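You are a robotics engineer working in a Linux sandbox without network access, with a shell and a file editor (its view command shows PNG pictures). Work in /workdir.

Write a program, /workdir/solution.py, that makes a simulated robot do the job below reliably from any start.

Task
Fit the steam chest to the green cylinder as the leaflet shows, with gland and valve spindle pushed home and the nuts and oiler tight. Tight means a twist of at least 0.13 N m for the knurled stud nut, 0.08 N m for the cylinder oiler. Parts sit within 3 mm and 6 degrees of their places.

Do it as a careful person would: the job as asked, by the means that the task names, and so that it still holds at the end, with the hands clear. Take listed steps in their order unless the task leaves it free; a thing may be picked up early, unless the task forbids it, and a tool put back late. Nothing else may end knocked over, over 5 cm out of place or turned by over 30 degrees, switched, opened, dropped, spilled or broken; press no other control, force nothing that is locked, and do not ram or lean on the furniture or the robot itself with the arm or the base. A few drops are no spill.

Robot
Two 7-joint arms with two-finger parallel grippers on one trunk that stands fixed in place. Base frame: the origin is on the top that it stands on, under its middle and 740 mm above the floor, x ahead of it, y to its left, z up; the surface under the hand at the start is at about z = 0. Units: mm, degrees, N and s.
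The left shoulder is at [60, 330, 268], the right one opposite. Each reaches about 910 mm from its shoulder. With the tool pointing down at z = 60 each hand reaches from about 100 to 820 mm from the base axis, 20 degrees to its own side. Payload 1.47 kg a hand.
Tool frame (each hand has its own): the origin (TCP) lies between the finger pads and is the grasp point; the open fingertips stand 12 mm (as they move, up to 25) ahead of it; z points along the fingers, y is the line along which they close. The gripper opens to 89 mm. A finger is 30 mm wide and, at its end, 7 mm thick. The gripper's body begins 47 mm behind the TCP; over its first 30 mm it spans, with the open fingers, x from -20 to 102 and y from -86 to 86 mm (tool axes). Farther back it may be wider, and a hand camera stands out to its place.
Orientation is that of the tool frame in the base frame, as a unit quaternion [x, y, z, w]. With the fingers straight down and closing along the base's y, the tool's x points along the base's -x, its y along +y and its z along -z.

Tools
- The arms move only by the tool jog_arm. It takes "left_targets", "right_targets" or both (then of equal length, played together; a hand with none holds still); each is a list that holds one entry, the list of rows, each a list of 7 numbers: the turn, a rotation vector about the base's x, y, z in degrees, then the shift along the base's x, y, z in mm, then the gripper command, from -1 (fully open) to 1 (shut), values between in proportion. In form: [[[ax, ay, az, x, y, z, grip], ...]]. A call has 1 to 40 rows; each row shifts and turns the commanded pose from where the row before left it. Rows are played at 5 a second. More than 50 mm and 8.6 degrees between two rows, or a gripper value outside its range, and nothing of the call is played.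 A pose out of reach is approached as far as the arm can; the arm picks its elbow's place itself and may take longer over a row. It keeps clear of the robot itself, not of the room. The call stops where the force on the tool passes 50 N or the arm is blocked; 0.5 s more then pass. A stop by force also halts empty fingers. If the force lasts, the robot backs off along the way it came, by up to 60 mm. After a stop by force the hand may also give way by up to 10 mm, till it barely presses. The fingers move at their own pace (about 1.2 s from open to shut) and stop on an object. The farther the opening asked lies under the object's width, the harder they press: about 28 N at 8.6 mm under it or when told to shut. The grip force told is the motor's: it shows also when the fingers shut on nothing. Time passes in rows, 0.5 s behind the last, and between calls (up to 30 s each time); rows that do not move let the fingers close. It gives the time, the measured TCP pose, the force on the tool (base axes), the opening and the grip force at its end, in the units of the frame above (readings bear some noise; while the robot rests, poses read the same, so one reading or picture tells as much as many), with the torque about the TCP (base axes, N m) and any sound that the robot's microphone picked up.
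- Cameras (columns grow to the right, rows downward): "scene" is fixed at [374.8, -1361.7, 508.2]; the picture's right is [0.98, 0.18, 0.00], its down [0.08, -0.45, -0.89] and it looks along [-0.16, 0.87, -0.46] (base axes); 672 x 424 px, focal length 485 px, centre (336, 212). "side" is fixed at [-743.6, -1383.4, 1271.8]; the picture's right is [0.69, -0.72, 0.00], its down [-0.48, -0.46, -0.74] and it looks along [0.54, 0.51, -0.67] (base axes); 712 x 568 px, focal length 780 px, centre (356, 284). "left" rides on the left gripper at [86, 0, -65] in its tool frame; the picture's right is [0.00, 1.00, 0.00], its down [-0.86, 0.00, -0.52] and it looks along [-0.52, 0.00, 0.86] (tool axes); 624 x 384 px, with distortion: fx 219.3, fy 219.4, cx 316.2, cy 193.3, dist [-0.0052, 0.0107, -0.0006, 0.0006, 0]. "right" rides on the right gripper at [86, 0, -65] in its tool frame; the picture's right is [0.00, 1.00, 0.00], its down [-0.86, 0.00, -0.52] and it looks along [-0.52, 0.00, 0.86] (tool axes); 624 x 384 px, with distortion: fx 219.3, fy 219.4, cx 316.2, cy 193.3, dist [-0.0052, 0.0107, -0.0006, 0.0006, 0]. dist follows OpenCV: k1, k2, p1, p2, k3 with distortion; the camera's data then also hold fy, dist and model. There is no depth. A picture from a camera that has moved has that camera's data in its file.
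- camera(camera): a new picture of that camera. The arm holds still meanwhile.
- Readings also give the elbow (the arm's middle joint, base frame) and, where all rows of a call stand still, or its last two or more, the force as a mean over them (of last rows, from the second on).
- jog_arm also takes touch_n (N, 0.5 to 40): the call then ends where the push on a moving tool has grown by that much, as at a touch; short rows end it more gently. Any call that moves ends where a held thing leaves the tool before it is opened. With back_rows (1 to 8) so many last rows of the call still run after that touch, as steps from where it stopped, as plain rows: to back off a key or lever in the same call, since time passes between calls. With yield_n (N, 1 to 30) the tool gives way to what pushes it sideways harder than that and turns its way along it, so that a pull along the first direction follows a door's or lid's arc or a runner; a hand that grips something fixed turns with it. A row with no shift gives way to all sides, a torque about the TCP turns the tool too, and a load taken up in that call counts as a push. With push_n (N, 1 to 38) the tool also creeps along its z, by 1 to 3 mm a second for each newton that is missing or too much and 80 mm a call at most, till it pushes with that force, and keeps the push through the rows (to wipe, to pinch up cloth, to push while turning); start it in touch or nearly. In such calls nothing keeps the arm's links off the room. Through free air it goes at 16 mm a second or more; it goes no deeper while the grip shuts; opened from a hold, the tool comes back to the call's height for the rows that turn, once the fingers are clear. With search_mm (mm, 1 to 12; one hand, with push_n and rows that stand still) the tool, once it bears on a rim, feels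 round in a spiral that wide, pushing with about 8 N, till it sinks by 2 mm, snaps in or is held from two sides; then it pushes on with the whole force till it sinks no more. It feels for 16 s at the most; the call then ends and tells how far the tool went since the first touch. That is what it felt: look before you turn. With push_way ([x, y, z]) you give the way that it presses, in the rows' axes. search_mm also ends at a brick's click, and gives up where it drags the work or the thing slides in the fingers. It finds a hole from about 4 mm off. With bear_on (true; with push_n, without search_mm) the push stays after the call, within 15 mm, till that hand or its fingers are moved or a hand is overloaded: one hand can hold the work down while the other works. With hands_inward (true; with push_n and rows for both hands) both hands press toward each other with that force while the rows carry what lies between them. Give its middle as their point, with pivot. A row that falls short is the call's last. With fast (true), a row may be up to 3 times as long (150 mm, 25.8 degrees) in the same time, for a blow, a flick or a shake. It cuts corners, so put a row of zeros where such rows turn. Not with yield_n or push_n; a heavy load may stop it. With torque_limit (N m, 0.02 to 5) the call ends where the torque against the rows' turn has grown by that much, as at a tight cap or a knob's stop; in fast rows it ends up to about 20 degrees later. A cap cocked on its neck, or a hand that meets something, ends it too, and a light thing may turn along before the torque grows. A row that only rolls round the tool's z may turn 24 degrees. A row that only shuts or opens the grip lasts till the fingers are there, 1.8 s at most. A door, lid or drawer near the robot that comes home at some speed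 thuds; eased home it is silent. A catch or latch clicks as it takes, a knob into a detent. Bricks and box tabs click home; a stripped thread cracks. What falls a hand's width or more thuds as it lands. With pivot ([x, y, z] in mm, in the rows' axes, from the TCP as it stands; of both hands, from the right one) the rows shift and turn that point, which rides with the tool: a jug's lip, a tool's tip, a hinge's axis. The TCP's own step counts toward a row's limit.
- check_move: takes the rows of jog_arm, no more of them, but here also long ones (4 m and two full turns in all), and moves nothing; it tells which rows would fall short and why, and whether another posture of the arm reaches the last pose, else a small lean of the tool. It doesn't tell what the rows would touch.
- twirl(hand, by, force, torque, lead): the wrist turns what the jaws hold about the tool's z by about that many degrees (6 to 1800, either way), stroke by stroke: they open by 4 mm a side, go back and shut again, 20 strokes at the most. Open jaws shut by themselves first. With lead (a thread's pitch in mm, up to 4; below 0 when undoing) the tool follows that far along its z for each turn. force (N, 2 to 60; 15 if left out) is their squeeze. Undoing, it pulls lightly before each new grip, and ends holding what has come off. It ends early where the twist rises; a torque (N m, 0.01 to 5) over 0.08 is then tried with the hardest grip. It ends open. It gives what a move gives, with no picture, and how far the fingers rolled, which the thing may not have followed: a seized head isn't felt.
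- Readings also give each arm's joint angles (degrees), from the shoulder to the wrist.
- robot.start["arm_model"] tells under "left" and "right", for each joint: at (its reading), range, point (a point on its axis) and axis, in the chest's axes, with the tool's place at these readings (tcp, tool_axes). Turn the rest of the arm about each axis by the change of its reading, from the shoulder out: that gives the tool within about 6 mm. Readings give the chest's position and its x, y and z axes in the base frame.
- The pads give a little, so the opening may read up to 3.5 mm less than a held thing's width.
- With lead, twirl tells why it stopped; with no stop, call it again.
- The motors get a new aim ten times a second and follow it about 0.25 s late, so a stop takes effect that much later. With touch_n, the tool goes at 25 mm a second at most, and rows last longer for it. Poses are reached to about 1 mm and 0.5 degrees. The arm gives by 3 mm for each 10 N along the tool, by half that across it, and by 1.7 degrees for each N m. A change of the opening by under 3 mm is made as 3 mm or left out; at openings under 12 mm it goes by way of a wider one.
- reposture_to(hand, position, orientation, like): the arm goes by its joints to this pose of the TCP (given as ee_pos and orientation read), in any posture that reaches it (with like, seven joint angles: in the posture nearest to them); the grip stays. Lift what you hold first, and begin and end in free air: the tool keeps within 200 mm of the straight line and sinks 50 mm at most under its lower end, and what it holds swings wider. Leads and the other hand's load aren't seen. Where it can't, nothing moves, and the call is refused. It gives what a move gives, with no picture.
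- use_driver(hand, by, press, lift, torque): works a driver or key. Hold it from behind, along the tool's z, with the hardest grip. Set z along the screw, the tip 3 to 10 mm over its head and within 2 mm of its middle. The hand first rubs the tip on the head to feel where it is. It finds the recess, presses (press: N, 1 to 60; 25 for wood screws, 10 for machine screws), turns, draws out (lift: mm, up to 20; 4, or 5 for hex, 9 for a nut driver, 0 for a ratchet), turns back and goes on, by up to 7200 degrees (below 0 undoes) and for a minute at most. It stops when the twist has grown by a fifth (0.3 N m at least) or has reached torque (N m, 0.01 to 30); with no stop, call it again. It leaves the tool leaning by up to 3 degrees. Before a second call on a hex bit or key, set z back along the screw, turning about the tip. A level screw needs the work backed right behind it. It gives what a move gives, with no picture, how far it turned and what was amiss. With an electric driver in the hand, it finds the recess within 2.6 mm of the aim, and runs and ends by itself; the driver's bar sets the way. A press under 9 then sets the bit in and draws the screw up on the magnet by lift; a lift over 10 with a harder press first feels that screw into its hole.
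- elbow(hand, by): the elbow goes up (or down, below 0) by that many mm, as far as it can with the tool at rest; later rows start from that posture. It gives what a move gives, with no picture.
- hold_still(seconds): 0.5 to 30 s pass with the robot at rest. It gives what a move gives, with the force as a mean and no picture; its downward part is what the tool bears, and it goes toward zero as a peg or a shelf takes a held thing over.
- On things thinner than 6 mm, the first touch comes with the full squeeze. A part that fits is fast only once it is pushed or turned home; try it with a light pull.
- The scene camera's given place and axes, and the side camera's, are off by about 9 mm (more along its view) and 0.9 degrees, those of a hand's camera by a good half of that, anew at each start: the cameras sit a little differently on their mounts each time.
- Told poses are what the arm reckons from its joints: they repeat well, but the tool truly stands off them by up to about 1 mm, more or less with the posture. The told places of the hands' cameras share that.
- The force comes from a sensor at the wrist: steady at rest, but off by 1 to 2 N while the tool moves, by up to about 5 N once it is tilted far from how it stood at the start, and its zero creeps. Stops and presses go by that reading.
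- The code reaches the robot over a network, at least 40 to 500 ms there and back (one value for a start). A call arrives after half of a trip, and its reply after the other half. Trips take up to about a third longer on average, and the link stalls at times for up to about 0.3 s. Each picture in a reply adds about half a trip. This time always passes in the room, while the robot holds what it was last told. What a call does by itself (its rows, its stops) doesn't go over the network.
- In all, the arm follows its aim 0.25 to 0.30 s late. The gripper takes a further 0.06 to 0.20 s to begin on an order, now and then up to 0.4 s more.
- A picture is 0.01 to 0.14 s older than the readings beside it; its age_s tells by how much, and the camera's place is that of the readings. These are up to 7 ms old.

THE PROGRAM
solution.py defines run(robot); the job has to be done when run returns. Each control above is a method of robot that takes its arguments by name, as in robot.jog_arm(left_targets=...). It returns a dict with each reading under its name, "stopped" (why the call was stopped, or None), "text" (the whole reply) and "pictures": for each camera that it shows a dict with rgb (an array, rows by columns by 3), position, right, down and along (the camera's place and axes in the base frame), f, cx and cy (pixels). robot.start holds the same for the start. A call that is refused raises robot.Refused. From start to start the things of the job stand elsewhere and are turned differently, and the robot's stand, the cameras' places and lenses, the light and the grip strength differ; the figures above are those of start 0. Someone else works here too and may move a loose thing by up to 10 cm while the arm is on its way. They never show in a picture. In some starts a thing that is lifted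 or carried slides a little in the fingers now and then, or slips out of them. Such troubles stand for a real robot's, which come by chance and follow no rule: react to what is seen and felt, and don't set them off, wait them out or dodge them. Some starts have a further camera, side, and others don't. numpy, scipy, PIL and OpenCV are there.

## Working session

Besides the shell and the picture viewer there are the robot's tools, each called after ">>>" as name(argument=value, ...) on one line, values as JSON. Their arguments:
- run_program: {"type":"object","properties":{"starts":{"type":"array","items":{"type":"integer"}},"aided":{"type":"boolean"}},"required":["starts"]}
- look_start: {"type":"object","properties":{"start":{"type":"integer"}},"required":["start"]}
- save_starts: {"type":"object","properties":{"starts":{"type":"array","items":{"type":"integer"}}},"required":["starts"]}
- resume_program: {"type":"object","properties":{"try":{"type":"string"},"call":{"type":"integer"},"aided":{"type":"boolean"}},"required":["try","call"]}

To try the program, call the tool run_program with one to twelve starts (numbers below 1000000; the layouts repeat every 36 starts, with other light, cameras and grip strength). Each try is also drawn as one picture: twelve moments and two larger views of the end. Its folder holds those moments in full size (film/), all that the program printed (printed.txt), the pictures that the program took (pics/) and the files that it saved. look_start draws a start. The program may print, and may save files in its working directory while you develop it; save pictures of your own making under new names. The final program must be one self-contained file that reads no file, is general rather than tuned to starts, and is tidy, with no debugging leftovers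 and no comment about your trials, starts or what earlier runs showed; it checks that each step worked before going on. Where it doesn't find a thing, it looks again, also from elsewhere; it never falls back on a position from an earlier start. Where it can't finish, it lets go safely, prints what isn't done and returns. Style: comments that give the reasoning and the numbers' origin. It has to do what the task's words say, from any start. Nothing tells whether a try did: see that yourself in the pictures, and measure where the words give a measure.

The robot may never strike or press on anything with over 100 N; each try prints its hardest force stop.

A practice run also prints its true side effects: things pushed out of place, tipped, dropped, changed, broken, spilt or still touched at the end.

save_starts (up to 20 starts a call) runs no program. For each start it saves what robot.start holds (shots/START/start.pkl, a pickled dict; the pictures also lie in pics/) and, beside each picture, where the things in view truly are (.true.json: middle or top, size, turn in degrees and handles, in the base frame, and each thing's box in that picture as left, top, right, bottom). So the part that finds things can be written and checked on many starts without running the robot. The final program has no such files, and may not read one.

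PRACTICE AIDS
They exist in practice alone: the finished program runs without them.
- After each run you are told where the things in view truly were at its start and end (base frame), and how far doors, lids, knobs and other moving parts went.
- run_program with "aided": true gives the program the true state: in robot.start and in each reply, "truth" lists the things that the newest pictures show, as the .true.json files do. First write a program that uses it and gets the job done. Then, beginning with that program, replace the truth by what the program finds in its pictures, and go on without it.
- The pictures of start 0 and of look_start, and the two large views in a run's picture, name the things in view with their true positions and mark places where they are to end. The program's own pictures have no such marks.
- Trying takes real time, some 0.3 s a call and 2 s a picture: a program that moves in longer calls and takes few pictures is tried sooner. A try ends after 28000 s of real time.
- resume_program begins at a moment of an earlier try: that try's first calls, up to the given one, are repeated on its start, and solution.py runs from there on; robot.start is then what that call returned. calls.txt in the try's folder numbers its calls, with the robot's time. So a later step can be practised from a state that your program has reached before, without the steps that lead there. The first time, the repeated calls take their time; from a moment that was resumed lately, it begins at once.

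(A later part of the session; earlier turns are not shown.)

```bash
cd /workdir && cat src/g_steps.py dev/b.sh dev/shim.py dev/run.py dev/lib.py
```

```text
# ------------------------------------------------------------------------------------------
# The assembly
# ------------------------------------------------------------------------------------------
def around(first, second, *radii):
    """No offset, and then rings of them in the plane of two directions."""
    ring = [first, -first, second, -second] + [(a * first + b * second) * 0.75
                                               for a in (1, -1) for b in (1, -1)]
    return [ORIGIN] + [radius * way for radius in radii for way in ring]


def any_yaw(seat, step):
    return [seat @ pose(yaw=yaw) for yaw in range(0, 360, step)]


class Job(Bench):
    def measure_assembly(self, view):
        """Fit the cylinder, and the parts on it within their play."""
        others = self.assembly() + self.loose() + [view.arm.holding] * bool(view.arm.holding)
        spreads = {part: [0.3, 0.3, 0.1, 0.1, 0.1, 0.3] for part in self.assembly()}
        spreads[self.cylinder] = [1.5, 1.5, 0.7, 0.1, 0.1, 0.7]
        fit_edges([view], spreads, others)

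    def sight_pose(self, arm, tool, point):
        """From a tool pose at a seat, back off to where a point of the seat lies under the
        camera, with the load out of the line of sight."""
        return self.clear_of_ground(arm, rigid(tool[:3, :3], point) @ pose((-45, 0, -80)))

    def take_aim(self, arm, seat, way, start):
        """Carry the load to start mm before its seat, measuring both on the way. Returns a
        function that gives the tool's pose for a distance from the seat and an offset."""
        def tool(distance, offset=ORIGIN):
            return self.cylinder.pose @ pose(offset - distance * way) @ seat @ inv(arm.in_hand)

        self.go(arm, self.sight_pose(arm, tool(0), apply(self.cylinder.pose, seat[:3, 3])),
                [tool(start), tool(0)])
        view = arm.look()
        self.measure_load(view)
        self.measure_assembly(view)
        above = moved(tool(start), max(arm.aim[2, 3] - tool(start)[2, 3], 0) * Z)
        arm.move(above, step=20)
        arm.move(tool(start), step=5, touch_n=5)
        return tool

    def slide_in(self, arm, tool, start, end, near, offsets):
        """Advance the load gently, at 6 mm a second, until it is end mm from its seat or bears
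        within near mm of it. Where it catches earlier, try beside that by each offset."""
        distance = start
        for offset in offsets:
            arm.move(tool(distance, offset), touching=True)
            arm.move(tool(end, offset), step=1.2, touch_n=3, touching=True)
            left = norm(tool(-10, offset)[:3, 3] - arm.tool[:3, 3]) - 10
            note("slide", arm.holding.kind, offset, round(left, 1), arm.force)
            if left < near:
                return left
            distance = left + 2.5
            arm.move(tool(distance, offset), touching=True)
        raise Setback(f"the {arm.holding.kind} catches {left:.0f} mm short of its seat")

    def seated(self, arm, seat):
        """Let go of a part at its seat, and see that it is there."""
        part, tool = arm.holding, arm.aim
        part.seat, part.pose = seat, self.cylinder.pose @ seat
        self.let_go(arm)
        return self.inspect(arm, part, tool)

    def inspect(self, arm, part, tool):
        arm.opening = FULL_OPENING
        self.go(arm, self.sight_pose(arm, tool, part.pose[:3, 3]))
        view = arm.look()
        spreads = {other: [0.3, 0.3, 0.1, 0.1, 0.1, 0.3] for other in self.assembly()}
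        spreads[self.cylinder] = [1, 1, 0.7, 0.1, 0.1, 0.5]
        spreads[part] = [2, 2, 1, 2, 2, 2]
        fit_edges([view], spreads, self.loose())
        shift, degrees = difference(part.seat, inv(self.cylinder.pose) @ part.pose)
        note("seated", part.kind, shift, degrees, round(view.support(part, self.assembly()), 2))
        return shift

    def fit_plate(self, kind, level):
        seats = any_yaw(pose(level * Z), 360 if kind == "chest" else 180)
        plan, seat = self.fetch(kind, seats)
        start = STUD_TOP + 4 - level
        tool = self.take_aim(plan.arm, seat, -Z, start)
        self.slide_in(plan.arm, tool, start, plan.lift or -1.5, plan.lift + 2, around(X, Y, 0.7, 1.4))
        self.seated(plan.arm, seat)

    def fit_valve(self):
        plan, seat = self.fetch("valve", any_yaw(pose(78 * Z), 180))
        tool = self.take_aim(plan.arm, seat, -Z, 8)
        self.slide_in(plan.arm, tool, 8, -1.5, 1.5, [ORIGIN, Y, -Y])
        self.seated(plan.arm, seat)

    def fit_along_bore(self, kind, x, length):
        seats = [pose((x, 0, 93), roll=roll) for roll in range(0, 360, 60)]
        plan, seat = self.fetch(kind, seats)
        arm, start = plan.arm, length + 6
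        tool = self.take_aim(arm, seat, -X, start)
        view = arm.look()
        self.measure_load(view)
        self.measure_assembly(view)
        self.slide_in(arm, tool, start, -2.5, 1.5, around(Z, Y, 1.2, 2.4))
        self.ease_off(arm, self.cylinder.pose[:3, 0])
        self.seated(arm, seat)

    def ease_off(self, arm, way):
        """Back off until the part barely presses, or it would spring back when let go."""
        note("ease", arm.force)
        arm.shift(0.6 * way, touching=True)
        note("ease", arm.force)

    def screw_on(self, kind, place, tight):
        plan, seat = self.fetch(kind, any_yaw(pose(place), 30), screwed=True)
        arm, part = plan.arm, plan.arm.holding
        start = (STUD_TOP if kind == "nut" else 133) + 4 - place[2]
        tool = self.take_aim(arm, seat, -Z, start)
        arm.move(tool(0), step=1.2, touch_n=3, touching=True)
        note("touch", kind, (arm.tool - tool(0))[:3, 3], arm.force)
        if arm.tool[2, 3] - tool(0)[2, 3] > start - 6:
            arm.move(arm.aim, arm.aim, push_n=6, search_mm=3, touching=True)
            arm.aim, arm.landings = arm.tool, 0
            note("search", kind, (arm.tool - tool(0))[:3, 3], arm.force)
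        part.seat, arm.holding = seat, None
        turned = 0
        for stroke in range(14):
            before = arm.roll
            stopped = arm.move(*arm.rolled(160 - arm.roll), angle=24, torque_limit=0.04,
                               touching=True)
            turned += arm.roll - before
            note("stroke", round(turned), round(arm.twist, 3), (arm.tool - tool(0))[:3, 3], arm.force)
            if stopped:
                for _ in range(12):
                    if abs(arm.twist) > tight or arm.roll > 168:
                        break
                    arm.move(*arm.rolled(3), touching=True)
                    note("  tight", round(arm.roll, 1), round(arm.twist, 3))
                if abs(arm.twist) > tight:
                    break
            arm.grip(plan.width + 8)
            arm.move(*arm.rolled(-160 - arm.roll), angle=24)
            arm.grip(0)
            arm.shift(-0.7 * Z, touching=True)
        part.pose = self.cylinder.pose @ seat
        self.let_go(arm)
        self.inspect(arm, part, tool(0))

    def steps(self):
        nuts = [(f"nut {i + 1}", self.screw_on, "nut", stud + 116 * Z, 0.155)
                for i, stud in enumerate(STUDS)]
        return [("setting up", self.set_up),
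                ("the first gasket", self.fit_plate, "gasket", 78),
                ("the slide valve", self.fit_valve),
                ("the chest", self.fit_plate, "chest", 80),
                ("the gland", self.fit_along_bore, "gland", 48, 12),
                ("the valve spindle", self.fit_along_bore, "spindle", 62, 104),
                ("the second gasket", self.fit_plate, "gasket", 106),
                ("the cover", self.fit_plate, "cover", 108),
                *nuts,
                ("the oiler", self.screw_on, "oiler", 124 * Z, 0.1)]
#!/bin/bash
# b.sh [last step] [state file]
cd /workdir
{ cat src/*.py dev/shim.py; echo "LAST=${1:-99}"; if [ -n "$2" ]; then python -c "
import zlib,base64,sys; print('STATE=',base64.b64encode(zlib.compress(open('$2','rb').read())))"; else echo "STATE=None"; fi; cat dev/run.py; } > solution.py
python -c "import ast;ast.parse(open('solution.py').read())" && wc -l solution.py


# ---- dev shim ----
import pickle, time as _time, os as _os
np.set_printoptions(precision=2, suppress=True, linewidth=170)
def ps(m): return np.r_[m[:3,3],Rotation.from_matrix(m[:3,:3]).as_euler('ZYX',degrees=True)]
def tp(m): return np.r_[m[:3,3],attitude(m)]
KIND={'green cylinder':'cylinder','copper gasket':'gasket','slide valve':'valve','steam chest':'chest','brass gland':'gland','valve spindle':'spindle','chest cover':'cover','knurled stud nut':'nut','cylinder oiler':'oiler'}
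def from_truth(t):
    k=KIND.get(t['name'])
    if not k: return None
    R=pose(yaw=t['yaw'])
    if k=='oiler' and t['tilt']>45: R=pose(yaw=t['yaw']+180,pitch=86)
    mid=SHAPES[k].middle if k!='cylinder' else np.array([19,0,65])
    R[:3,3]=np.array(t['centre'])-R[:3,:3]@mid
    return Thing(k,R)
class Spy:
    def __init__(s,r):
        s.r=r; s.start=r.start; s.Refused=r.Refused; s.n=0; s.log=open('log.txt','w'); s.truth=r.start.get('truth',[]); s.clock=0; s.t0=_time.time(); s.arms={}; s.npic=0; s.job=None
    def note(s,*a): print(*a,file=s.log,flush=True)
    def __getattr__(s,name):
        f=getattr(s.r,name)
        def call(**k):
            s.n+=1
            try: r=f(**k)
            except s.Refused as e:
                s.note(s.n,name,'REFUSED',e); raise
            s.clock=r.get('clock',s.clock)
            if r.get('truth'): s.truth=r['truth']
            h=k.get('hand') or k.get('camera') or ('left' if 'left_targets' in k else 'right')
            o={a:(np.round(b,2).tolist() if not isinstance(b,(str,bool)) else b) for a,b in k.items() if 'targets' not in a and a not in('hand','camera')}
            if name=='camera':
                a=s.arms.get(h); s.npic+=1
                d={'picture':r['pictures'][h],'truth':r.get('truth'),'side':h}
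                if a: d.update(width=a.width,told_mount=a.told_mount,mount_error=a.mount_error,holding=a.holding and a.holding.kind,in_hand=a.in_hand)
                j=getattr(s,'job',None)
                if j and j.cylinder: d['things']=[(t.kind,t.pose,t.seat) for t in [j.cylinder]+j.parts]
                ok,png=cv2.imencode('.png',d['picture']['rgb']); d['picture']=dict(d['picture'],rgb=png)
                pickle.dump(d,open('v%04d.pkl'%s.n,'wb')); s.note(s.n,'camera',h)
            elif name=='check_move': s.note(s.n,'check',h,len(k[h+'_targets'][0]),r['text'][:170].replace('\n',' '))
            elif h+'_ee_pos' in r:
                m=rigid(Rotation.from_quat(r[h+'_orientation']).as_matrix(),r[h+'_ee_pos']); a=s.arms.get(h)
                ex=[l for l in r['text'].split('\n') if not l.startswith(('left','right','chest','clock','stopped','stops so','joints allow'))]
                s.note(s.n,'%.0fs'%s.clock,name[:5],h[0],len(k[h+'_targets'][0]) if h+'_targets' in k else '',o or '',tp(m).round(1),'e',(m[:3,3]-a.aim[:3,3]).round(1) if a else '','F',r[h+'_force'],'T',r[h+'_wrist_torque'],'w',r[h+'_width'],'J7',r[h+'_joint angles'][6],(r['stopped'] or '')[:100],ex or '')
            return r
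        return call
import traceback, base64
SPY=None
def note(*a):
    SPY.note('   #',*a)
def dump(job,k,spy):
    ix={id(t):i for i,t in enumerate(job.parts)}
    st=dict(k=k,cyl=job.cylinder.pose,parts=[(t.kind,t.pose,t.seat) for t in job.parts],stands=[(ix.get(id(p)),s.kind,s.pose) for p,s in job.stands.items()],heights=job.heights[::5,::5].astype(np.uint8),bore=job.bore_known,
      arms=[{n:getattr(a,n) for n in ('told_mount','mount_error','mat_colour','aim','landings','opening','parked','shoulder','roll_sign')} for a in job.arms])
    pickle.dump(st,open('s%02d_%d.pkl'%(k,spy.n),'wb'))
def restore(robot,st):
    job=Job.__new__(Job); job.arms=[]
    for side,d in zip(('left','right'),st['arms']):
        a=Arm.__new__(Arm); a.__dict__.update(d); a.robot=robot; a.side=side; a.holding=a.in_hand=None; job.arms.append(a)
    r=robot.hold_still(seconds=.5)
    for a in job.arms: a.reply=r
    job.left,job.right=job.arms; job.columns=[Thing("column", pose(foot * (1, 1, 0))) for foot in (job.left.shoulder, job.right.shoulder, ORIGIN)]
    job.cylinder=Thing('cylinder',st['cyl']); job.parts=[]
    for k,p,s in st['parts']: t=Thing(k,p); t.seat=s; job.parts.append(t)
    job.stands={(job.parts[i] if i is not None else n):Thing(k,p) for n,(i,k,p) in enumerate(st['stands'])}; job.heights=np.kron(st['heights'],np.ones((5,5))).astype(np.float32); job.bore_known=st['bore']
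    return job
def run(robot):
    global SPY
    SPY=spy=Spy(robot); first=0
    if STATE:
        import zlib; st=pickle.loads(zlib.decompress(base64.b64decode(STATE))); job=restore(spy,st); first=st['k']
    else: job=Job(spy)
    spy.arms={a.side:a for a in job.arms}; spy.job=job
    try:
        for k,(name,f,*args) in list(enumerate(job.steps()))[first:LAST]:
            if k: dump(job,k,spy)
            spy.note('=====',k,name,'cpu %.0f real %.0f'%(_time.process_time(),_time.time()-spy.t0)); f(*args)
        for a in job.arms: job.park(a)
        print('done',round(spy.clock),'s; real',round(_time.time()-spy.t0),'cpu',round(_time.process_time()))
    except Exception as e:
        spy.note(traceback.format_exc()); print('FAIL',k,name,repr(e),round(spy.clock))
import glob,pickle,sys,os,json,time
src=''.join(open(f).read() for f in sorted(glob.glob('/workdir/src/*.py')))
open('/tmp/prog.py','w').write(src)
exec(compile(src,'/tmp/prog.py','exec'))
np.set_printoptions(precision=2,suppress=True,linewidth=170)
MOUNT=rigid(Rotation.from_matrix(np.array([[0,1,0],[-.857,0,-.515],[-.515,0,.857]]).T).as_matrix(),[86,0,-65])
class FakeArm:
    def __init__(s,side='right',width=89): s.side=side; s.width=width; s.told_mount=MOUNT; s.mount_error=np.eye(4); s.mat_colour=np.array([-0.25,0,4.4])
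def ypr(m):
    return Rotation.from_matrix(m[:3,:3]).as_euler('ZYX',degrees=True)
def ps(m): return np.r_[m[:3,3],ypr(m)]
def overlay(v,things,k=4,pad=10,others=(),wire=False,box=None,txt=None):
    U=[];W=[]
    for t in things:
        P,T=v.visible_edges(t,list(things)+list(others)); U.append(v.pixels(apply(t.pose,P))); W.append(v.pixels(apply(t.pose,t.shape.corners)))
    u=np.vstack(U); w=np.vstack(W)
    a=np.clip(w.min(0).astype(int)-pad,0,v.size-8); b=np.clip(w.max(0).astype(int)+pad,a+8,v.size)
    if box is not None: a=np.array(box[:2]); b=np.array(box[2:])
    if k is None: k=max(1,min(8,int(min(470/(b-a)[0],470/(b-a)[1])*4)/4))
    im=cv2.resize(v.rgb[a[1]:b[1],a[0]:b[0],::-1],None,fx=k,fy=k,interpolation=cv2.INTER_CUBIC)
    if wire:
        for t in things:
            for c,C,_ in t.shape.solids:
                h=cv2.convexHull((((v.pixels(apply(t.pose,C))-a+.5)*k-.5)*16).astype(np.int32)); cv2.polylines(im,[h],True,(0,255,255),1,16,4)
    for p in (u-a+.5)*k-.5: cv2.circle(im,(int(p[0]*16),int(p[1]*16)),20,(0,0,255),-1,16,4)
    if txt: cv2.putText(im,txt,(3,14),0,.45,(255,255,255),1,16)
    return im
def grid(ims,nc,fn='/workdir/dev/m.png'):
    h=max(i.shape[0] for i in ims); w=max(i.shape[1] for i in ims)
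    nr=-(-len(ims)//nc); M=np.zeros((nr*h,nc*w,3),np.uint8)
    for k,i in enumerate(ims): M[k//nc*h:k//nc*h+i.shape[0],k%nc*w:k%nc*w+i.shape[1]]=i
    cv2.imwrite(fn,M)
KIND={'green cylinder':'cylinder','copper gasket':'gasket','slide valve':'valve','steam chest':'chest','brass gland':'gland','valve spindle':'spindle','chest cover':'cover','knurled stud nut':'nut','cylinder oiler':'oiler'}
def from_truth(t):
    k=KIND.get(t['name'])
    if not k: return None
    R=pose(yaw=t['yaw'])
    if k=='oiler' and t['tilt']>45: R=pose(yaw=t['yaw']+180,pitch=86)
    mid=SHAPES[k].middle if k!='cylinder' else np.array([19,0,65])
    R[:3,3]=np.array(t['centre'])-R[:3,:3]@mid
    return Thing(k,R)
def load(run,cal=True):
    A={'left':FakeArm('left'),'right':FakeArm('right')}; V=[]
    for f in sorted(glob.glob(f'/workdir/runs/{run}/v*.pkl')):
        d=pickle.load(open(f,'rb')); a=A[d['side']]; a.width=d.get('width',89); a.told_mount=d.get('told_mount',MOUNT)
        if 'mount_error' in d: a.mount_error=d['mount_error']
        p=dict(d['picture']); p['rgb']=cv2.imdecode(p['rgb'],1); v=View(p,a); v.d=d; v.n=int(f[-8:-4]); v.truth=[x for x in map(from_truth,d['truth'] or []) if x]; v.run=run; V.append(v)
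    f=f'/workdir/runs/{run}/cal.pkl'
    if cal and os.path.exists(f):
        for h,m in pickle.load(open(f,'rb')).items(): A[h].mount_error=m
    return V,A
def world(V):
    o={}
    for v in V:
        for t in v.truth: o[(t.kind,tuple(t.centre.round()))]=t
    return list(o.values())
```

```bash
cd /workdir && tail -32 src/a_shapes.py && dev/b.sh
```

```text
def hand_shape(opening, whole=True):
    """The hand in its tool frame; unless whole, only what its own camera can see of it."""
    s = Shape()
    half, tip = opening / 2, tip_reach(opening)
    knuckle = (half + 55 - 0.14 * opening, -35 - 0.37 * opening)
    link = [(half, tip - 42), (half + 17, tip - 42), knuckle, (50, -95), (half / 2, -50)]
    for side in (-1, 1):
        s.box(None, (-15, 15), (side * half, side * (half + 7)), (tip - 42, tip))
        s.box(None, (-12, 12), (side * (half + 7), side * (half + 14)), (tip - 42, tip - 8))
        s.solid(None, [(x, side * y, z) for x in (-15, 15) for y, z in link])
    s.solid(None, [(side * x, y, z) for side in (-1, 1) for y in (-52, 52)
                   for x, z in ((21, -47), (30, -77), (40, -170))])
    if whole:
        s.box(None, (74, 108), (-24, 24), (-100, -60))      # the camera
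        s.box(None, (-63, -35), (-20, 20), (-122, -82))     # a box opposite it
        s.lathe(None, ORIGIN, Z, [(-290, 55), (-170, 46)], sides=8, outlined=False)
    return s


class Thing:
    def __init__(self, kind, at, shape=None):
        self.kind, self.pose = kind, at
        self.shape = shape or SHAPES[kind]
        self.seat = None        # once it is fitted: its place in the cylinder's frame
        self.score = 0.0        # how well it matched the picture in which it was found

    @property
    def centre(self):
        return apply(self.pose, self.shape.middle)

    def at(self, other_pose):
        return Thing(self.kind, other_pose, self.shape)
1871 solution.py
```

>>> run_program(starts=[5,1,8,13], aided=true)

```text
start 5: the program ran to its end; ended at 200 s after 112 calls; force stops 0; side effects: sc gasket2 is still touched; picture: runs/036_start5/film.png
truly, at the start (base frame, mm): copper gasket middle [208.0, 308.0, 21.0], turned -84.0 degrees; steam chest middle [375.0, 160.0, 13.0], turned -134.0 degrees; slide valve middle [186.0, 191.0, 11.0], turned 128.0 degrees; brass gland middle [337.0, -248.0, 10.0], turned 81.0 degrees; valve spindle middle [280.0, -324.0, 25.0], turned -91.0 degrees; copper gasket middle [303.0, 318.0, 21.0], turned -84.0 degrees; chest cover middle [332.0, -135.0, 13.0], turned -175.0 degrees; cylinder oiler middle [440.0, -246.0, 12.0], turned 30.0 degrees; knurled stud nut middle [471.0, -3.0, 6.0], turned 140.0 degrees; knurled stud nut middle [140.0, 20.0, 6.0], turned 61.0 degrees; knurled stud nut middle [409.0, 60.0, 6.0], turned -169.0 degrees; knurled stud nut middle [244.0, -230.0, 6.0], turned -122.0 degrees; green cylinder middle [296.0, -4.0, 65.0], turned -90.0 degrees; leaflet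 middle [610.0, 1.0, 133.0], turned -90.0 degrees; spindle rest middle [280.0, -327.0, 14.0], turned -91.0 degrees; gasket rack middle [255.0, 313.0, 10.0], turned -84.0 degrees
truly, at the end (base frame, mm): copper gasket middle [208.0, 308.0, 21.0], turned -84.0 degrees; steam chest middle [375.0, 160.0, 13.0], turned -134.0 degrees; slide valve middle [186.0, 191.0, 11.0], turned 128.0 degrees; brass gland middle [337.0, -248.0, 10.0], turned 81.0 degrees; valve spindle middle [280.0, -324.0, 25.0], turned -91.0 degrees; copper gasket middle [296.0, 17.0, 117.0], turned 90.0 degrees; chest cover middle [332.0, -135.0, 13.0], turned -175.0 degrees; cylinder oiler middle [440.0, -246.0, 12.0], turned 30.0 degrees; knurled stud nut middle [471.0, -3.0, 6.0], turned 140.0 degrees; knurled stud nut middle [140.0, 20.0, 6.0], turned 61.0 degrees; knurled stud nut middle [409.0, 60.0, 6.0], turned -169.0 degrees; knurled stud nut middle [244.0, -230.0, 6.0], turned -122.0 degrees; green cylinder middle [297.0, -3.0, 65.0], turned -90.0 degrees; idler gear middle [131.0, -640.0, 19.0], turned -73.0 degrees; leaflet middle [610.0, 1.0, 133.0], turned -90.0 degrees; gasket rack middle [255.0, 313.0, 10.0], turned -84.0 degrees
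FAIL 1 the first gasket Setback('the gasket catches 35 mm short of its seat') 200

start 1: the program ran to its end; ended at 231 s after 123 calls; force stops 0; side effects: none; picture: runs/036_start1/film.png
truly, at the start (base frame, mm): copper gasket middle [338.0, 426.0, 21.0], turned -89.0 degrees; steam chest middle [162.0, 66.0, 13.0], turned 41.0 degrees; slide valve middle [220.0, 320.0, 11.0], turned -33.0 degrees; brass gland middle [458.0, -149.0, 10.0], turned 120.0 degrees; valve spindle middle [98.0, -102.0, 25.0], turned -102.0 degrees; copper gasket middle [434.0, 427.0, 21.0], turned -89.0 degrees; chest cover middle [367.0, 289.0, 13.0], turned -88.0 degrees; cylinder oiler middle [342.0, -30.0, 12.0], turned -76.0 degrees; knurled stud nut middle [398.0, -52.0, 6.0], turned -10.0 degrees; knurled stud nut middle [168.0, -207.0, 6.0], turned 66.0 degrees; knurled stud nut middle [186.0, -156.0, 6.0], turned -127.0 degrees; knurled stud nut middle [184.0, -17.0, 6.0], turned 116.0 degrees; green cylinder middle [296.0, 96.0, 65.0], turned -90.0 degrees; gasket rack middle [386.0, 427.0, 10.0], turned -89.0 degrees; leaflet middle [596.0, 157.0, 133.0], turned -91.0 degrees; domed hub cap middle [381.0, 605.0, 12.0], turned -90.0 degrees
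truly, at the end (base frame, mm): copper gasket middle [296.0, 117.0, 79.0], turned -91.0 degrees; steam chest middle [162.0, 66.0, 13.0], turned 41.0 degrees; slide valve middle [296.0, 118.0, 89.0], turned 89.0 degrees; brass gland middle [458.0, -149.0, 10.0], turned 120.0 degrees; valve spindle middle [98.0, -102.0, 25.0], turned -102.0 degrees; copper gasket middle [434.0, 427.0, 21.0], turned -89.0 degrees; chest cover middle [367.0, 289.0, 13.0], turned -88.0 degrees; cylinder oiler middle [342.0, -30.0, 12.0], turned -76.0 degrees; knurled stud nut middle [398.0, -52.0, 6.0], turned -10.0 degrees; knurled stud nut middle [168.0, -207.0, 6.0], turned 66.0 degrees; knurled stud nut middle [186.0, -156.0, 6.0], turned -127.0 degrees; knurled stud nut middle [184.0, -17.0, 6.0], turned 116.0 degrees; green cylinder middle [295.0, 97.0, 65.0], turned -90.0 degrees; spindle rest middle [97.0, -105.0, 14.0], turned -102.0 degrees; idler gear middle [131.0, -540.0, 19.0], turned -73.0 degrees; leaflet middle [425.0, -750.0, 133.0], turned -90.0 degrees
FAIL 3 the chest Setback('neither end of the chest could be seen') 230

start 8: the program ran to its end; ended at 104 s after 58 calls; force stops 0; side effects: none; picture: runs/036_start8/film.png
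truly, at the start (base frame, mm): copper gasket middle [275.0, 239.0, 21.0], turned -79.0 degrees; steam chest middle [409.0, 7.0, 13.0], turned 92.0 degrees; slide valve middle [198.0, 48.0, 11.0], turned -130.0 degrees; brass gland middle [111.0, -86.0, 10.0], turned -71.0 degrees; valve spindle middle [230.0, -211.0, 25.0], turned -79.0 degrees; copper gasket middle [369.0, 256.0, 21.0], turned -79.0 degrees; chest cover middle [91.0, 99.0, 13.0], turned -53.0 degrees; cylinder oiler middle [300.0, -160.0, 12.0], turned 133.0 degrees; knurled stud nut middle [376.0, -71.0, 6.0], turned -110.0 degrees; knurled stud nut middle [266.0, -304.0, 6.0], turned 134.0 degrees; knurled stud nut middle [201.0, -66.0, 6.0], turned -150.0 degrees; knurled stud nut middle [410.0, 145.0, 6.0], turned 152.0 degrees; leaflet middle [575.0, 84.0, 133.0], turned -88.0 degrees; gasket rack middle [322.0, 247.0, 10.0], turned -79.0 degrees; green cylinder middle [296.0, -4.0, 65.0], turned -90.0 degrees; spindle rest middle [230.0, -214.0, 14.0], turned -79.0 degrees
truly, at the end (base frame, mm): copper gasket middle [302.0, 236.0, 21.0], turned -82.0 degrees; steam chest middle [409.0, 7.0, 13.0], turned 92.0 degrees; slide valve middle [198.0, 48.0, 11.0], turned -130.0 degrees; brass gland middle [111.0, -86.0, 10.0], turned -71.0 degrees; valve spindle middle [230.0, -211.0, 25.0], turned -79.0 degrees; copper gasket middle [369.0, 256.0, 21.0], turned -79.0 degrees; chest cover middle [91.0, 99.0, 13.0], turned -53.0 degrees; cylinder oiler middle [300.0, -160.0, 12.0], turned 133.0 degrees; knurled stud nut middle [376.0, -71.0, 6.0], turned -110.0 degrees; knurled stud nut middle [266.0, -304.0, 6.0], turned 134.0 degrees; knurled stud nut middle [201.0, -66.0, 6.0], turned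 -150.0 degrees; knurled stud nut middle [410.0, 145.0, 6.0], turned 152.0 degrees; gasket rack middle [322.0, 247.0, 10.0], turned -79.0 degrees; green cylinder middle [296.0, -4.0, 65.0], turned -90.0 degrees; idler gear middle [131.0, -640.0, 19.0], turned -73.0 degrees; domed hub cap middle [381.0, 505.0, 12.0], turned -90.0 degrees
FAIL 1 the first gasket Dropped('the gasket slipped out of the fingers') 104

start 13: the program ran to its end; ended at 216 s after 129 calls; force stops 0; side effects: none; picture: runs/036_start13/film.png
truly, at the start (base frame, mm): copper gasket middle [328.0, 263.0, 21.0], turned -119.0 degrees; steam chest middle [236.0, 51.0, 13.0], turned 16.0 degrees; slide valve middle [146.0, -32.0, 11.0], turned 61.0 degrees; brass gland middle [197.0, -180.0, 10.0], turned 177.0 degrees; valve spindle middle [201.0, -365.0, 25.0], turned -118.0 degrees; copper gasket middle [411.0, 215.0, 21.0], turned -119.0 degrees; chest cover middle [386.0, 75.0, 13.0], turned 97.0 degrees; cylinder oiler middle [353.0, -352.0, 12.0], turned 4.0 degrees; knurled stud nut middle [404.0, -109.0, 6.0], turned -80.0 degrees; knurled stud nut middle [520.0, -329.0, 6.0], turned 49.0 degrees; knurled stud nut middle [194.0, -81.0, 6.0], turned 43.0 degrees; knurled stud nut middle [180.0, -277.0, 6.0], turned -164.0 degrees; leaflet middle [597.0, -5.0, 133.0], turned -92.0 degrees; gasket rack middle [370.0, 239.0, 10.0], turned -119.0 degrees; green cylinder middle [296.0, -104.0, 65.0], turned -90.0 degrees; spindle rest middle [199.0, -367.0, 14.0], turned -118.0 degrees
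truly, at the end (base frame, mm): copper gasket middle [328.0, 263.0, 21.0], turned -119.0 degrees; steam chest middle [236.0, 51.0, 13.0], turned 16.0 degrees; slide valve middle [146.0, -32.0, 11.0], turned 61.0 degrees; brass gland middle [197.0, -180.0, 10.0], turned 177.0 degrees; valve spindle middle [201.0, -365.0, 25.0], turned -118.0 degrees; copper gasket middle [296.0, -84.0, 79.0], turned 90.0 degrees; chest cover middle [386.0, 75.0, 13.0], turned 97.0 degrees; cylinder oiler middle [353.0, -352.0, 12.0], turned 4.0 degrees; knurled stud nut middle [404.0, -109.0, 6.0], turned -80.0 degrees; knurled stud nut middle [520.0, -329.0, 6.0], turned 49.0 degrees; knurled stud nut middle [194.0, -81.0, 6.0], turned 43.0 degrees; knurled stud nut middle [180.0, -277.0, 6.0], turned -164.0 degrees; idler gear middle [131.0, -740.0, 19.0], turned -73.0 degrees; spindle rest middle [199.0, -367.0, 14.0], turned -118.0 degrees; steel spoke middle [256.0, 581.0, 22.0], turned 1.0 degrees; steel spoke middle [256.0, 542.0, 22.0], turned 0.0 degrees
FAIL 2 the slide valve Setback('neither arm can get at the valve') 216
```

```bash
cd /workdir && cut -c1-260 runs/036_start5/log.txt | sed -n 1,135p
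```

```text
===== 0 setting up cpu 1 real 0
1 check right 16 every row is in reach
2 8s jog_a r 32  [ 159.5 -689.8  300.2  119.9    0.1   -0.1] e [-0.5  0.2  0.2] F [-0.1, -0.2, -0.1] T [0.02, -0.02, 0.01] w 88.7 J7 8.2  
3 check left 10 every row is in reach
4 16s jog_a l 36  [329.9 113.9 249.9 -90.  -20.2   0. ] e [-0.1 -1.1 -0.1] F [-1.5, 0.4, 2.1] T [-0.17, -0.22, -0.07] w 88.7 J7 118.1  
5 camera left
6 check left 4 every row is in reach
7 20s jog_a l 7  [330.  344.8 250.  -90.1 -20.1   0.1] e [ 0.  -0.2  0. ] F [-1.6, 0.4, 1.9] T [-0.15, -0.24, -0.09] w 88.7 J7 88.7  
8 camera left
9 check left 4 every row is in reach
10 24s jog_a l 7  [330.2 574.  250.2 -90.1 -20.1   0.1] e [ 0.2 -1.   0.2] F [-2.1, 0.0, 2.1] T [-0.14, -0.29, -0.11] w 88.7 J7 64.7  
11 camera left
12 check left 3 every row is in reach
13 28s jog_a l 7  [ 160.8  689.3  299.5 -119.9    0.1    0.1] e [ 0.8 -0.7 -0.5] F [0.0, 0.1, 0.2] T [-0.02, -0.01, 0.0] w 88.7 J7 -2.3  
14 check right 9 every row is in reach
15 34s jog_a r 19  [ 330.2 -115.5  249.2   90.1  -19.9   -0.2] e [ 0.2 -0.5 -0.8] F [-0.1, 0.2, -0.3] T [-0.02, -0.02, -0.01] w 88.7 J7 124.4  
16 camera right
17 check right 4 every row is in reach
18 38s jog_a r 7  [ 330.6 -343.7  251.    90.   -20.     0. ] e [0.6 1.3 1. ] F [-0.3, -0.1, -0.3] T [0.01, -0.05, 0.0] w 88.7 J7 93.6  
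19 camera right
20 check right 4 every row is in reach
21 41s jog_a r 7  [ 330.3 -574.2  250.2   90.1  -20.     0.1] e [0.3 0.8 0.2] F [-0.2, -0.1, -0.4] T [0.0, -0.04, 0.0] w 88.7 J7 68.1  
22 camera right
23 check right 10 every row is in reach
24 54s jog_a r 20  [310.9  55.3 160.4 145.7   0.1  -0.1] e [0.1 0.7 0.4] F [0.0, 0.0, -0.3] T [-0.01, -0.01, 0.0] w 88.7 J7 93.6  
25 camera right
26 check right 1 every row is in reach
27 58s jog_a r 3  [265.6  -9.6 160.  145.7   0.1  -0.1] e [-0.   1.9  0. ] F [-0.1, 0.3, -0.2] T [-0.05, -0.01, 0.01] w 88.7 J7 81.2  
28 camera right
29 check right 4 every row is in reach
30 62s jog_a r 12  [ 290.9    8.5  159.9 -124.3   -0.2   -0.1] e [ 0.1  0.8 -0.1] F [-0.1, 0.0, -0.2] T [0.0, -0.01, 0.01] w 88.7 J7 -4.0  
31 camera right
32 check right 3 every row is in reach
33 66s jog_a r 12  [305.7  11.8 160.2 -34.1  -0.4   0. ] e [1.  1.5 0.2] F [0.1, 0.1, -0.3] T [-0.03, 0.01, 0.01] w 88.7 J7 -93.9  
34 camera right
35 check right 15 every row is in reach
36 75s jog_a r 28  [ 159.8 -689.1  300.5  119.9    0.     0. ] e [-0.2  0.9  0.5] F [-0.1, 0.2, -0.4] T [-0.04, -0.01, 0.01] w 88.7 J7 -7.9  
37 check left 14 every row is in reach
38 82s jog_a l 27  [328.2 -11.3 160.2  36.6   0.1  -0.1] e [0.6 0.5 0.2] F [-0.1, 0.0, 0.3] T [0.01, -0.01, 0.0] w 88.7 J7 -91.7  
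39 camera left
40 check left 1 every row is in reach
41 85s jog_a l 3  [280.2  52.4 160.4  36.6   0.1  -0.1] e [0.5 0.2 0.4] F [-0.3, -0.4, 0.0] T [0.06, -0.05, 0.0] w 88.7 J7 -93.4  
42 camera left
43 check left 4 every row is in reach
44 90s jog_a l 12  [289.4  21.4 160.  126.9   0.1  -0.2] e [-0.3 -0.8  0. ] F [0.0, 0.2, 0.0] T [-0.03, -0.01, 0.0] w 88.7 J7 -3.3  
45 camera left
46 check left 3 every row is in reach
47 94s jog_a l 12  [ 286.8    7.9  159.8 -143.4    0.     0. ] e [-0.8 -0.3 -0.2] F [-0.2, -0.1, 0.3] T [0.02, -0.04, 0.0] w 88.7 J7 86.2  
48 camera left
===== 1 the first gasket cpu 17 real 79
49 check left 6 every row is in reach
50 106s jog_a l 12  [302.8 318.   93.2 -83.8   0.2  -0. ] e [-0.4 -0.7 -0. ] F [0.2, -0.1, 0.1] T [0.0, 0.04, -0.01] w 72.1 J7 95.5  
51 camera left
52 110s jog_a l 1  [302.7 318.2  93.5 -83.9   0.1   0.1] e [-0.6 -0.8  0.3] F [0.0, 0.0, 0.1] T [-0.01, 0.01, -0.01] w 66.0 J7 95.5  
53 113s jog_a l 14 {'touch_n': 6} [302.5 318.9  38.4 -83.9   0.1   0.1] e [-0.8 -0.1  0.2] F [0.1, -0.1, 0.4] T [0.0, 0.01, 0.0] w 66.0 J7 95.2  
54 115s jog_a l 1  [302.5 318.9  38.6 -83.9   0.1   0.1] e [-0.7 -0.1  0.3] F [0.2, 0.1, 0.8] T [0.0, -0.04, 0.0] w 58.0 J7 95.2  
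55 116s jog_a l 3  [302.7 319.   46.8 -83.9   0.1   0.1] e [-0.6 -0.   0.6] F [0.0, -0.2, -0.6] T [0.03, 0.0, 0.0] w 58.0 J7 95.2  
56 118s jog_a l 3  [303.4 318.9  68.8 -83.9   0.1   0.1] e [ 0.1 -0.1  0.6] F [0.1, 0.3, -0.4] T [-0.04, 0.0, -0.01] w 58.0 J7 95.2  
57 check left 14 every row is in reach
58 125s jog_a l 27  [297.1  60.9 160.8  89.8  -0.1  -0.1] e [ 0.5 -0.3 -0.1] F [-0.1, 0.0, -0.3] T [-0.02, -0.02, -0.01] w 58.0 J7 -40.7  
59 camera left
60 127s jog_a l 3  [297.5  15.2 161.3  90.2  -0.6   0. ] e [ 0.6 -0.2  0.4] F [-0.2, -0.2, -0.6] T [0.02, -0.03, -0.01] w 58.0 J7 -37.3  
61 128s jog_a l 2 {'touch_n': 5} [296.8  15.8 152.3  90.2  -0.5   0. ] e [-0.1  0.4 -0.2] F [0.0, -0.2, -0.3] T [0.03, 0.01, 0.0] w 58.0 J7 -37.2  
62 129s jog_a l 1  [296.9  15.7 152.8  90.2  -0.6   0. ] e [-0.   0.3  0.3] F [0.3, -0.3, -0.3] T [0.05, 0.04, -0.01] w 58.0 J7 -37.2  
63 131s jog_a l 40 {'touch_n': 3} [296.2  15.3 147.1  90.1  -0.5   0.2] e [-0.7 -0.1 42.5] F [-0.9, -0.1, -0.8] T [0.03, 0.02, -0.04] w 58.0 J7 -37.3 stopped in row 7 (left hand): the force on the tool changed by as much as was asked; the commanded p 
   # slide gasket [0. 0. 0.] 50.6 [-0.9 -0.1 -0.8]
64 132s jog_a l 1  [298.1  16.  150.6  90.2  -0.6   0. ] e [1.2 0.6 1. ] F [0.0, -0.4, -0.6] T [0.05, 0.0, -0.01] w 58.0 J7 -37.4  
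65 134s jog_a l 1  [297.3  15.2 150.   89.7  -0.6  -0. ] e [0.4 0.5 0.4] F [0.1, 0.0, -0.2] T [0.0, 0.01, -0.01] w 58.0 J7 -37.8  
66 135s jog_a l 40 {'touch_n': 3} [297.7  14.8 149.1  89.7  -0.5  -0. ] e [ 0.8  0.1 46.9] F [0.2, -0.5, 0.5] T [0.08, 0.02, -0.01] w 58.0 J7 -37.8 stopped in row 4 (left hand): the force on the tool changed by as much as was asked; the commanded p 
   # slide gasket [0.7 0.  0. ] 52.6 [ 0.2 -0.5  0.5]
67 136s jog_a l 1  [297.3  15.3 152.   90.2  -0.5   0. ] e [0.4 0.6 0.4] F [0.1, -0.2, -0.3] T [0.02, 0.01, -0.01] w 58.0 J7 -37.2  
68 137s jog_a l 1  [297.4  16.3 151.6  90.2  -0.5   0. ] e [ 0.5  0.2 -0. ] F [0.0, -0.2, -0.2] T [0.04, 0.0, 0.0] w 58.0 J7 -37.4  
69 139s jog_a l 40 {'touch_n': 3} [297.3  15.9 148.6  90.2  -0.5   0. ] e [ 0.4 -0.2 44.1] F [-0.5, -0.7, 0.4] T [0.04, 0.01, -0.01] w 58.0 J7 -37.3 stopped in row 4 (left hand): the force on the tool changed by as much as was asked; the commanded p 
   # slide gasket [-0.7 -0.  -0. ] 52.1 [-0.5 -0.7  0.4]
70 140s jog_a l 1  [297.2  16.1 151.8  90.2  -0.5   0. ] e [0.3 0.  0.7] F [-0.2, 0.0, -0.6] T [-0.01, -0.03, -0.01] w 58.0 J7 -37.3  
71 141s jog_a l 1  [297.2  16.1 151.7  90.2  -0.5   0. ] e [-0.4  0.7  0.6] F [-0.1, 0.1, -0.5] T [-0.01, -0.01, -0.01] w 58.0 J7 -37.3  
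72 143s jog_a l 40 {'touch_n': 3} [297.1  15.6 148.5  90.2  -0.5   0. ] e [-0.5  0.2 45.1] F [-0.2, -0.9, 0.3] T [0.03, 0.03, -0.01] w 58.0 J7 -37.3 stopped in row 5 (left hand): the force on the tool changed by as much as was asked; the commanded p 
   # slide gasket [0.  0.7 0. ] 52.0 [-0.2 -0.9  0.3]
73 144s jog_a l 1  [298.3  15.9 151.5  89.7  -0.5  -0. ] e [0.7 0.5 0.5] F [0.0, -0.1, -0.3] T [0.02, 0.0, -0.02] w 58.0 J7 -37.9  
74 145s jog_a l 1  [297.1  15.8 150.9  89.7  -0.5  -0. ] e [ 0.9  0.4 -0.1] F [0.0, -0.2, -0.4] T [0.02, 0.0, -0.01] w 58.0 J7 -37.8  
75 150s jog_a l 40 {'touch_n': 3} [296.5  15.3 132.   89.7  -0.4   0.1] e [ 0.3 -0.1 28.6] F [-0.1, -0.4, 0.9] T [0.06, 0.04, -0.01] w 58.0 J7 -37.7 stopped in row 19 (left hand): the force on the tool changed by as much as was asked; the commanded  
   # slide gasket [-0.  -0.7 -0. ] 35.5 [-0.1 -0.4  0.9]
76 151s jog_a l 1  [296.4  15.5 134.5  89.7  -0.5  -0. ] e [ 0.2  0.1 -0. ] F [0.0, -0.7, -0.2] T [0.02, -0.01, 0.0] w 58.0 J7 -37.7  
77 152s jog_a l 1  [296.7  15.3 134.   89.8  -0.4  -0.1] e [-0.8  0.5 -0.5] F [-3.1, 0.0, 0.4] T [0.05, -0.02, 0.03] w 58.0 J7 -37.3  
78 154s jog_a l 28 {'touch_n': 3} [296.6  14.7 132.3  89.8  -0.4  -0.2] e [-0.9 -0.1 31.3] F [-0.8, -0.1, -0.6] T [0.01, 0.01, -0.02] w 58.0 J7 -37.1 stopped in row 4 (left hand): the force on the tool changed by as much as was asked; the commanded p 
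   # slide gasket [0.52 0.52 0.  ] 35.8 [-0.8 -0.1 -0.6]
79 155s jog_a l 1  [296.6  15.5 134.4  89.8  -0.3  -0. ] e [-0.8  0.7 -0.4] F [-4.5, -0.6, -1.0] T [0.03, 0.03, 0.03] w 58.0 J7 -37.4  
80 156s jog_a l 1  [296.6  15.5 134.5  89.8  -0.2   0.1] e [ 0.2  0.7 -0.3] F [-2.8, -0.4, -1.0] T [0.04, 0.01, 0.01] w 58.0 J7 -37.5  
81 158s jog_a l 29 {'touch_n': 3} [296.4  14.7 132.6  89.9  -0.4  -0.1] e [-0.  -0.1 31.6] F [-0.8, -0.5, -0.2] T [0.04, 0.01, -0.02] w 58.0 J7 -37.3 stopped in row 5 (left hand): the force on the tool changed by as much as was asked; the commanded p 
   # slide gasket [ 0.52 -0.52  0.  ] 36.1 [-0.8 -0.5 -0.2]
82 159s jog_a l 1  [296.5  15.3 134.2  89.8  -0.2   0.1] e [ 0.1  0.5 -0.9] F [-2.8, 0.2, -1.2] T [0.01, 0.01, 0.0] w 58.0 J7 -37.4  
83 160s jog_a l 1  [296.5  15.4 134.7  89.8  -0.2   0.1] e [-0.9 -0.5 -0.4] F [-3.0, -2.5, -1.4] T [0.01, 0.03, 0.04] w 58.0 J7 -37.5  
84 162s jog_a l 29 {'touch_n': 3} [296.5  15.4 134.4  89.8  -0.3  -0. ] e [-1.  -0.5 33.4] F [-3.0, -2.8, -1.4] T [0.01, 0.04, 0.02] w 58.0 J7 -37.5 stopped in row 3 (left hand): the force on the tool changed by as much as was asked; the commanded p 
   # slide gasket [-0.52  0.52  0.  ] 37.9 [-3.  -2.8 -1.4]
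85 163s jog_a l 1  [296.8  15.5 136.2  89.8  -0.4   0.1] e [-0.6 -0.4 -0.7] F [-4.5, -4.9, -2.6] T [-0.03, 0.07, 0.06] w 58.0 J7 -37.7  
86 164s jog_a l 1  [296.8  15.5 136.2  89.8  -0.2   0.1] e [ 0.4 -0.4 -0.7] F [-2.7, -3.3, -2.3] T [-0.01, 0.06, 0.02] w 58.0 J7 -37.6  
87 165s jog_a l 30 {'touch_n': 3} [296.8  15.5 135.9  89.8  -0.3  -0. ] e [ 0.4 -0.4 34.9] F [-3.0, -3.1, -1.6] T [0.0, 0.03, 0.02] w 58.0 J7 -37.5 stopped in row 3 (left hand): the force on the tool changed by as much as was asked; the commanded p 
   # slide gasket [-0.52 -0.52 -0.  ] 39.4 [-3.  -3.1 -1.6]
88 166s jog_a l 1  [296.8  15.8 138.5  89.8  -0.9   0.2] e [ 0.4 -0.1  0.1] F [-2.6, -5.1, -2.5] T [0.04, 0.01, -0.17] w 58.0 J7 -38.1  
89 168s jog_a l 1  [296.8  15.7 138.4  90.1  -0.8   0.2] e [-0.1  1.7 -0. ] F [-3.0, 0.0, -0.1] T [-0.01, 0.05, -0.16] w 58.0 J7 -38.0  
90 170s jog_a l 32 {'touch_n': 3} [296.8  14.9 134.8  89.8  -0.9   0.2] e [-0.1  0.9 33.8] F [-3.3, -0.1, 0.2] T [0.06, 0.04, -0.04] w 58.0 J7 -38.2 stopped in row 6 (left hand): the force on the tool changed by as much as was asked; the commanded p 
   # slide gasket [1.4 0.  0. ] 38.3 [-3.3 -0.1  0.2]
91 171s jog_a l 1  [296.8  14.8 136.3  90.   -0.2   0. ] e [-0.1  0.8 -1. ] F [-4.5, -0.2, -1.7] T [0.06, 0.07, -0.18] w 58.0 J7 -37.2  
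92 172s jog_a l 1  [296.8  15.8 137.   90.   -0.4  -0.1] e [-0.1 -1.  -0.3] F [-3.3, -2.9, -1.2] T [0.0, 0.03, -0.17] w 58.0 J7 -37.3  
93 173s jog_a l 31 {'touch_n': 3} [296.8  15.9 136.9  90.   -0.6  -0.1] e [-0.1 -0.9 35.9] F [-3.7, -2.0, -0.3] T [-0.05, 0.05, 0.02] w 58.0 J7 -37.5 stopped in row 3 (left hand): the force on the tool changed by as much as was asked; the commanded p 
   # slide gasket [-1.4 -0.  -0. ] 40.4 [-3.7 -2.  -0.3]
94 174s jog_a l 1  [297.   16.1 139.6  90.2  -0.2  -0.1] e [ 0.1 -0.7  0.2] F [-2.8, -6.5, -2.7] T [-0.01, 0.06, -0.11] w 58.0 J7 -37.1  
95 176s jog_a l 1  [297.1  16.  139.6  90.2  -0.2   0. ] e [-1.2  0.6  0.2] F [-5.7, -1.3, 0.8] T [-0.06, 0.13, -0.14] w 58.0 J7 -37.2  
96 177s jog_a l 33 {'touch_n': 3} [297.2  16.  139.1  90.2  -0.2   0.1] e [-1.1  0.6 38.1] F [-3.7, -2.5, -0.8] T [0.01, 0.05, 0.05] w 58.0 J7 -37.2 stopped in row 3 (left hand): the force on the tool changed by as much as was asked; the commanded p 
   # slide gasket [0.  1.4 0. ] 42.6 [-3.7 -2.5 -0.8]
97 178s jog_a l 1  [297.8  16.2 140.1  90.1  -0.1   0.4] e [-0.5  0.8 -1.5] F [-7.9, -2.1, -1.8] T [-0.03, 0.07, 0.02] w 58.0 J7 -37.7  
98 179s jog_a l 1  [297.6  16.2 141.9  90.2  -0.1   0.1] e [2.1 0.8 0.3] F [-1.4, -0.5, -0.8] T [0.02, -0.02, -0.07] w 58.0 J7 -37.4  
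99 182s jog_a l 34 {'touch_n': 3} [297.9  15.6 131.5  90.2  -0.2   0.1] e [ 2.4  0.2 30.5] F [-0.3, 0.1, 0.8] T [-0.01, 0.01, -0.01] w 58.0 J7 -37.4 stopped in row 11 (left hand): the force on the tool changed by as much as was asked; the commanded  
   # slide gasket [-0.  -1.4 -0. ] 35.1 [-0.3  0.1  0.8]
100 183s jog_a l 1  [296.1  16.1 134.   90.   -0.5  -0.2] e [ 0.6  0.7 -0.1] F [1.0, -0.2, -0.3] T [0.03, 0.08, 0.02] w 58.0 J7 -37.2  
101 184s jog_a l 1  [297.6  15.  133.7  90.2  -0.4  -0.1] e [-0.4  0.7 -0.4] F [-1.0, -0.2, -0.2] T [-0.01, -0.01, 0.02] w 58.0 J7 -37.3  
102 186s jog_a l 28 {'touch_n': 3} [297.8  15.  131.7  90.   -0.3  -0.2] e [-0.2  0.7 30.7] F [-0.5, -0.6, 0.7] T [0.09, -0.02, 0.01] w 58.0 J7 -37.3 stopped in row 5 (left hand): the force on the tool changed by as much as was asked; the commanded p 
   # slide gasket [1.05 1.05 0.  ] 35.2 [-0.5 -0.6  0.7]
103 188s jog_a l 1  [297.7  14.5 134.2  90.1  -0.3   0. ] e [-0.3  0.2 -0. ] F [-2.2, 0.7, -0.6] T [0.05, 0.05, 0.05] w 58.0 J7 -37.3  
104 189s jog_a l 1  [296.8  14.4 134.   90.   -0.4  -0.2] e [ 0.9  0.1 -0.2] F [-0.1, -0.4, -0.2] T [0.05, -0.01, -0.01] w 58.0 J7 -37.2  
105 190s jog_a l 28 {'touch_n': 3} [296.5  14.6 131.   90.   -0.4  -0.1] e [ 0.6  0.3 30. ] F [0.1, -0.2, -0.3] T [0.03, 0.01, -0.01] w 58.0 J7 -37.2 stopped in row 5 (left hand): the force on the tool changed by as much as was asked; the commanded p 
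   # slide gasket [ 1.05 -1.05  0.  ] 34.5 [ 0.1 -0.2 -0.3]
106 192s jog_a l 1  [296.1  14.8 133.7  89.8  -0.8  -0.2] e [0.2 0.5 0.2] F [1.7, 1.1, -1.3] T [0.07, -0.05, 0.06] w 58.0 J7 -37.8  
107 193s jog_a l 1  [297.3  16.3 133.8  89.8  -1.   -0. ] e [-0.7 -0.1  0.3] F [-0.3, -1.0, -0.5] T [0.0, -0.01, 0.0] w 58.0 J7 -38.2  
108 194s jog_a l 28 {'touch_n': 3} [297.5  16.2 131.9  89.8  -0.6  -0. ] e [-0.5 -0.2 30.9] F [-0.1, -0.7, 0.6] T [0.09, 0.01, -0.01] w 58.0 J7 -38.1 stopped in row 4 (left hand): the force on the tool changed by as much as was asked; the commanded p 
   # slide gasket [-1.05  1.05  0.  ] 35.4 [-0.1 -0.7  0.6]
109 196s jog_a l 1  [297.9  16.1 134.5  90.   -0.4   0.1] e [-0.1 -0.3  0.1] F [-2.5, -0.2, -1.2] T [-0.01, 0.04, 0.09] w 58.0 J7 -37.8  
110 197s jog_a l 1  [296.8  16.2 134.6  89.8  -0.3  -0. ] e [ 0.9 -0.2  0.2] F [0.2, -0.7, -0.3] T [0.01, 0.0, -0.01] w 58.0 J7 -37.6  
111 198s jog_a l 28 {'touch_n': 3} [296.7  16.1 131.1  89.8  -0.3  -0. ] e [ 0.8 -0.3 30.1] F [0.2, -1.0, -0.5] T [0.01, 0.05, 0.01] w 58.0 J7 -37.5 stopped in row 5 (left hand): the force on the tool changed by as much as was asked; the commanded p 
   # slide gasket [-1.05 -1.05 -0.  ] 34.6 [ 0.2 -1.  -0.5]
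112 200s jog_a l 1  [296.1  16.2 134.4  90.   -0.3   0. ] e [ 0.2 -0.2  0.8] F [1.9, 0.0, -0.9] T [-0.01, -0.02, 0.04] w 58.0 J7 -37.3  
Traceback (most recent call last):
  File "solution.py", line 1867, in run
    spy.note('=====',k,name,'cpu %.0f real %.0f'%(_time.process_time(),_time.time()-spy.t0)); f(*args)
                                                                                              ~^^^^^^^
```

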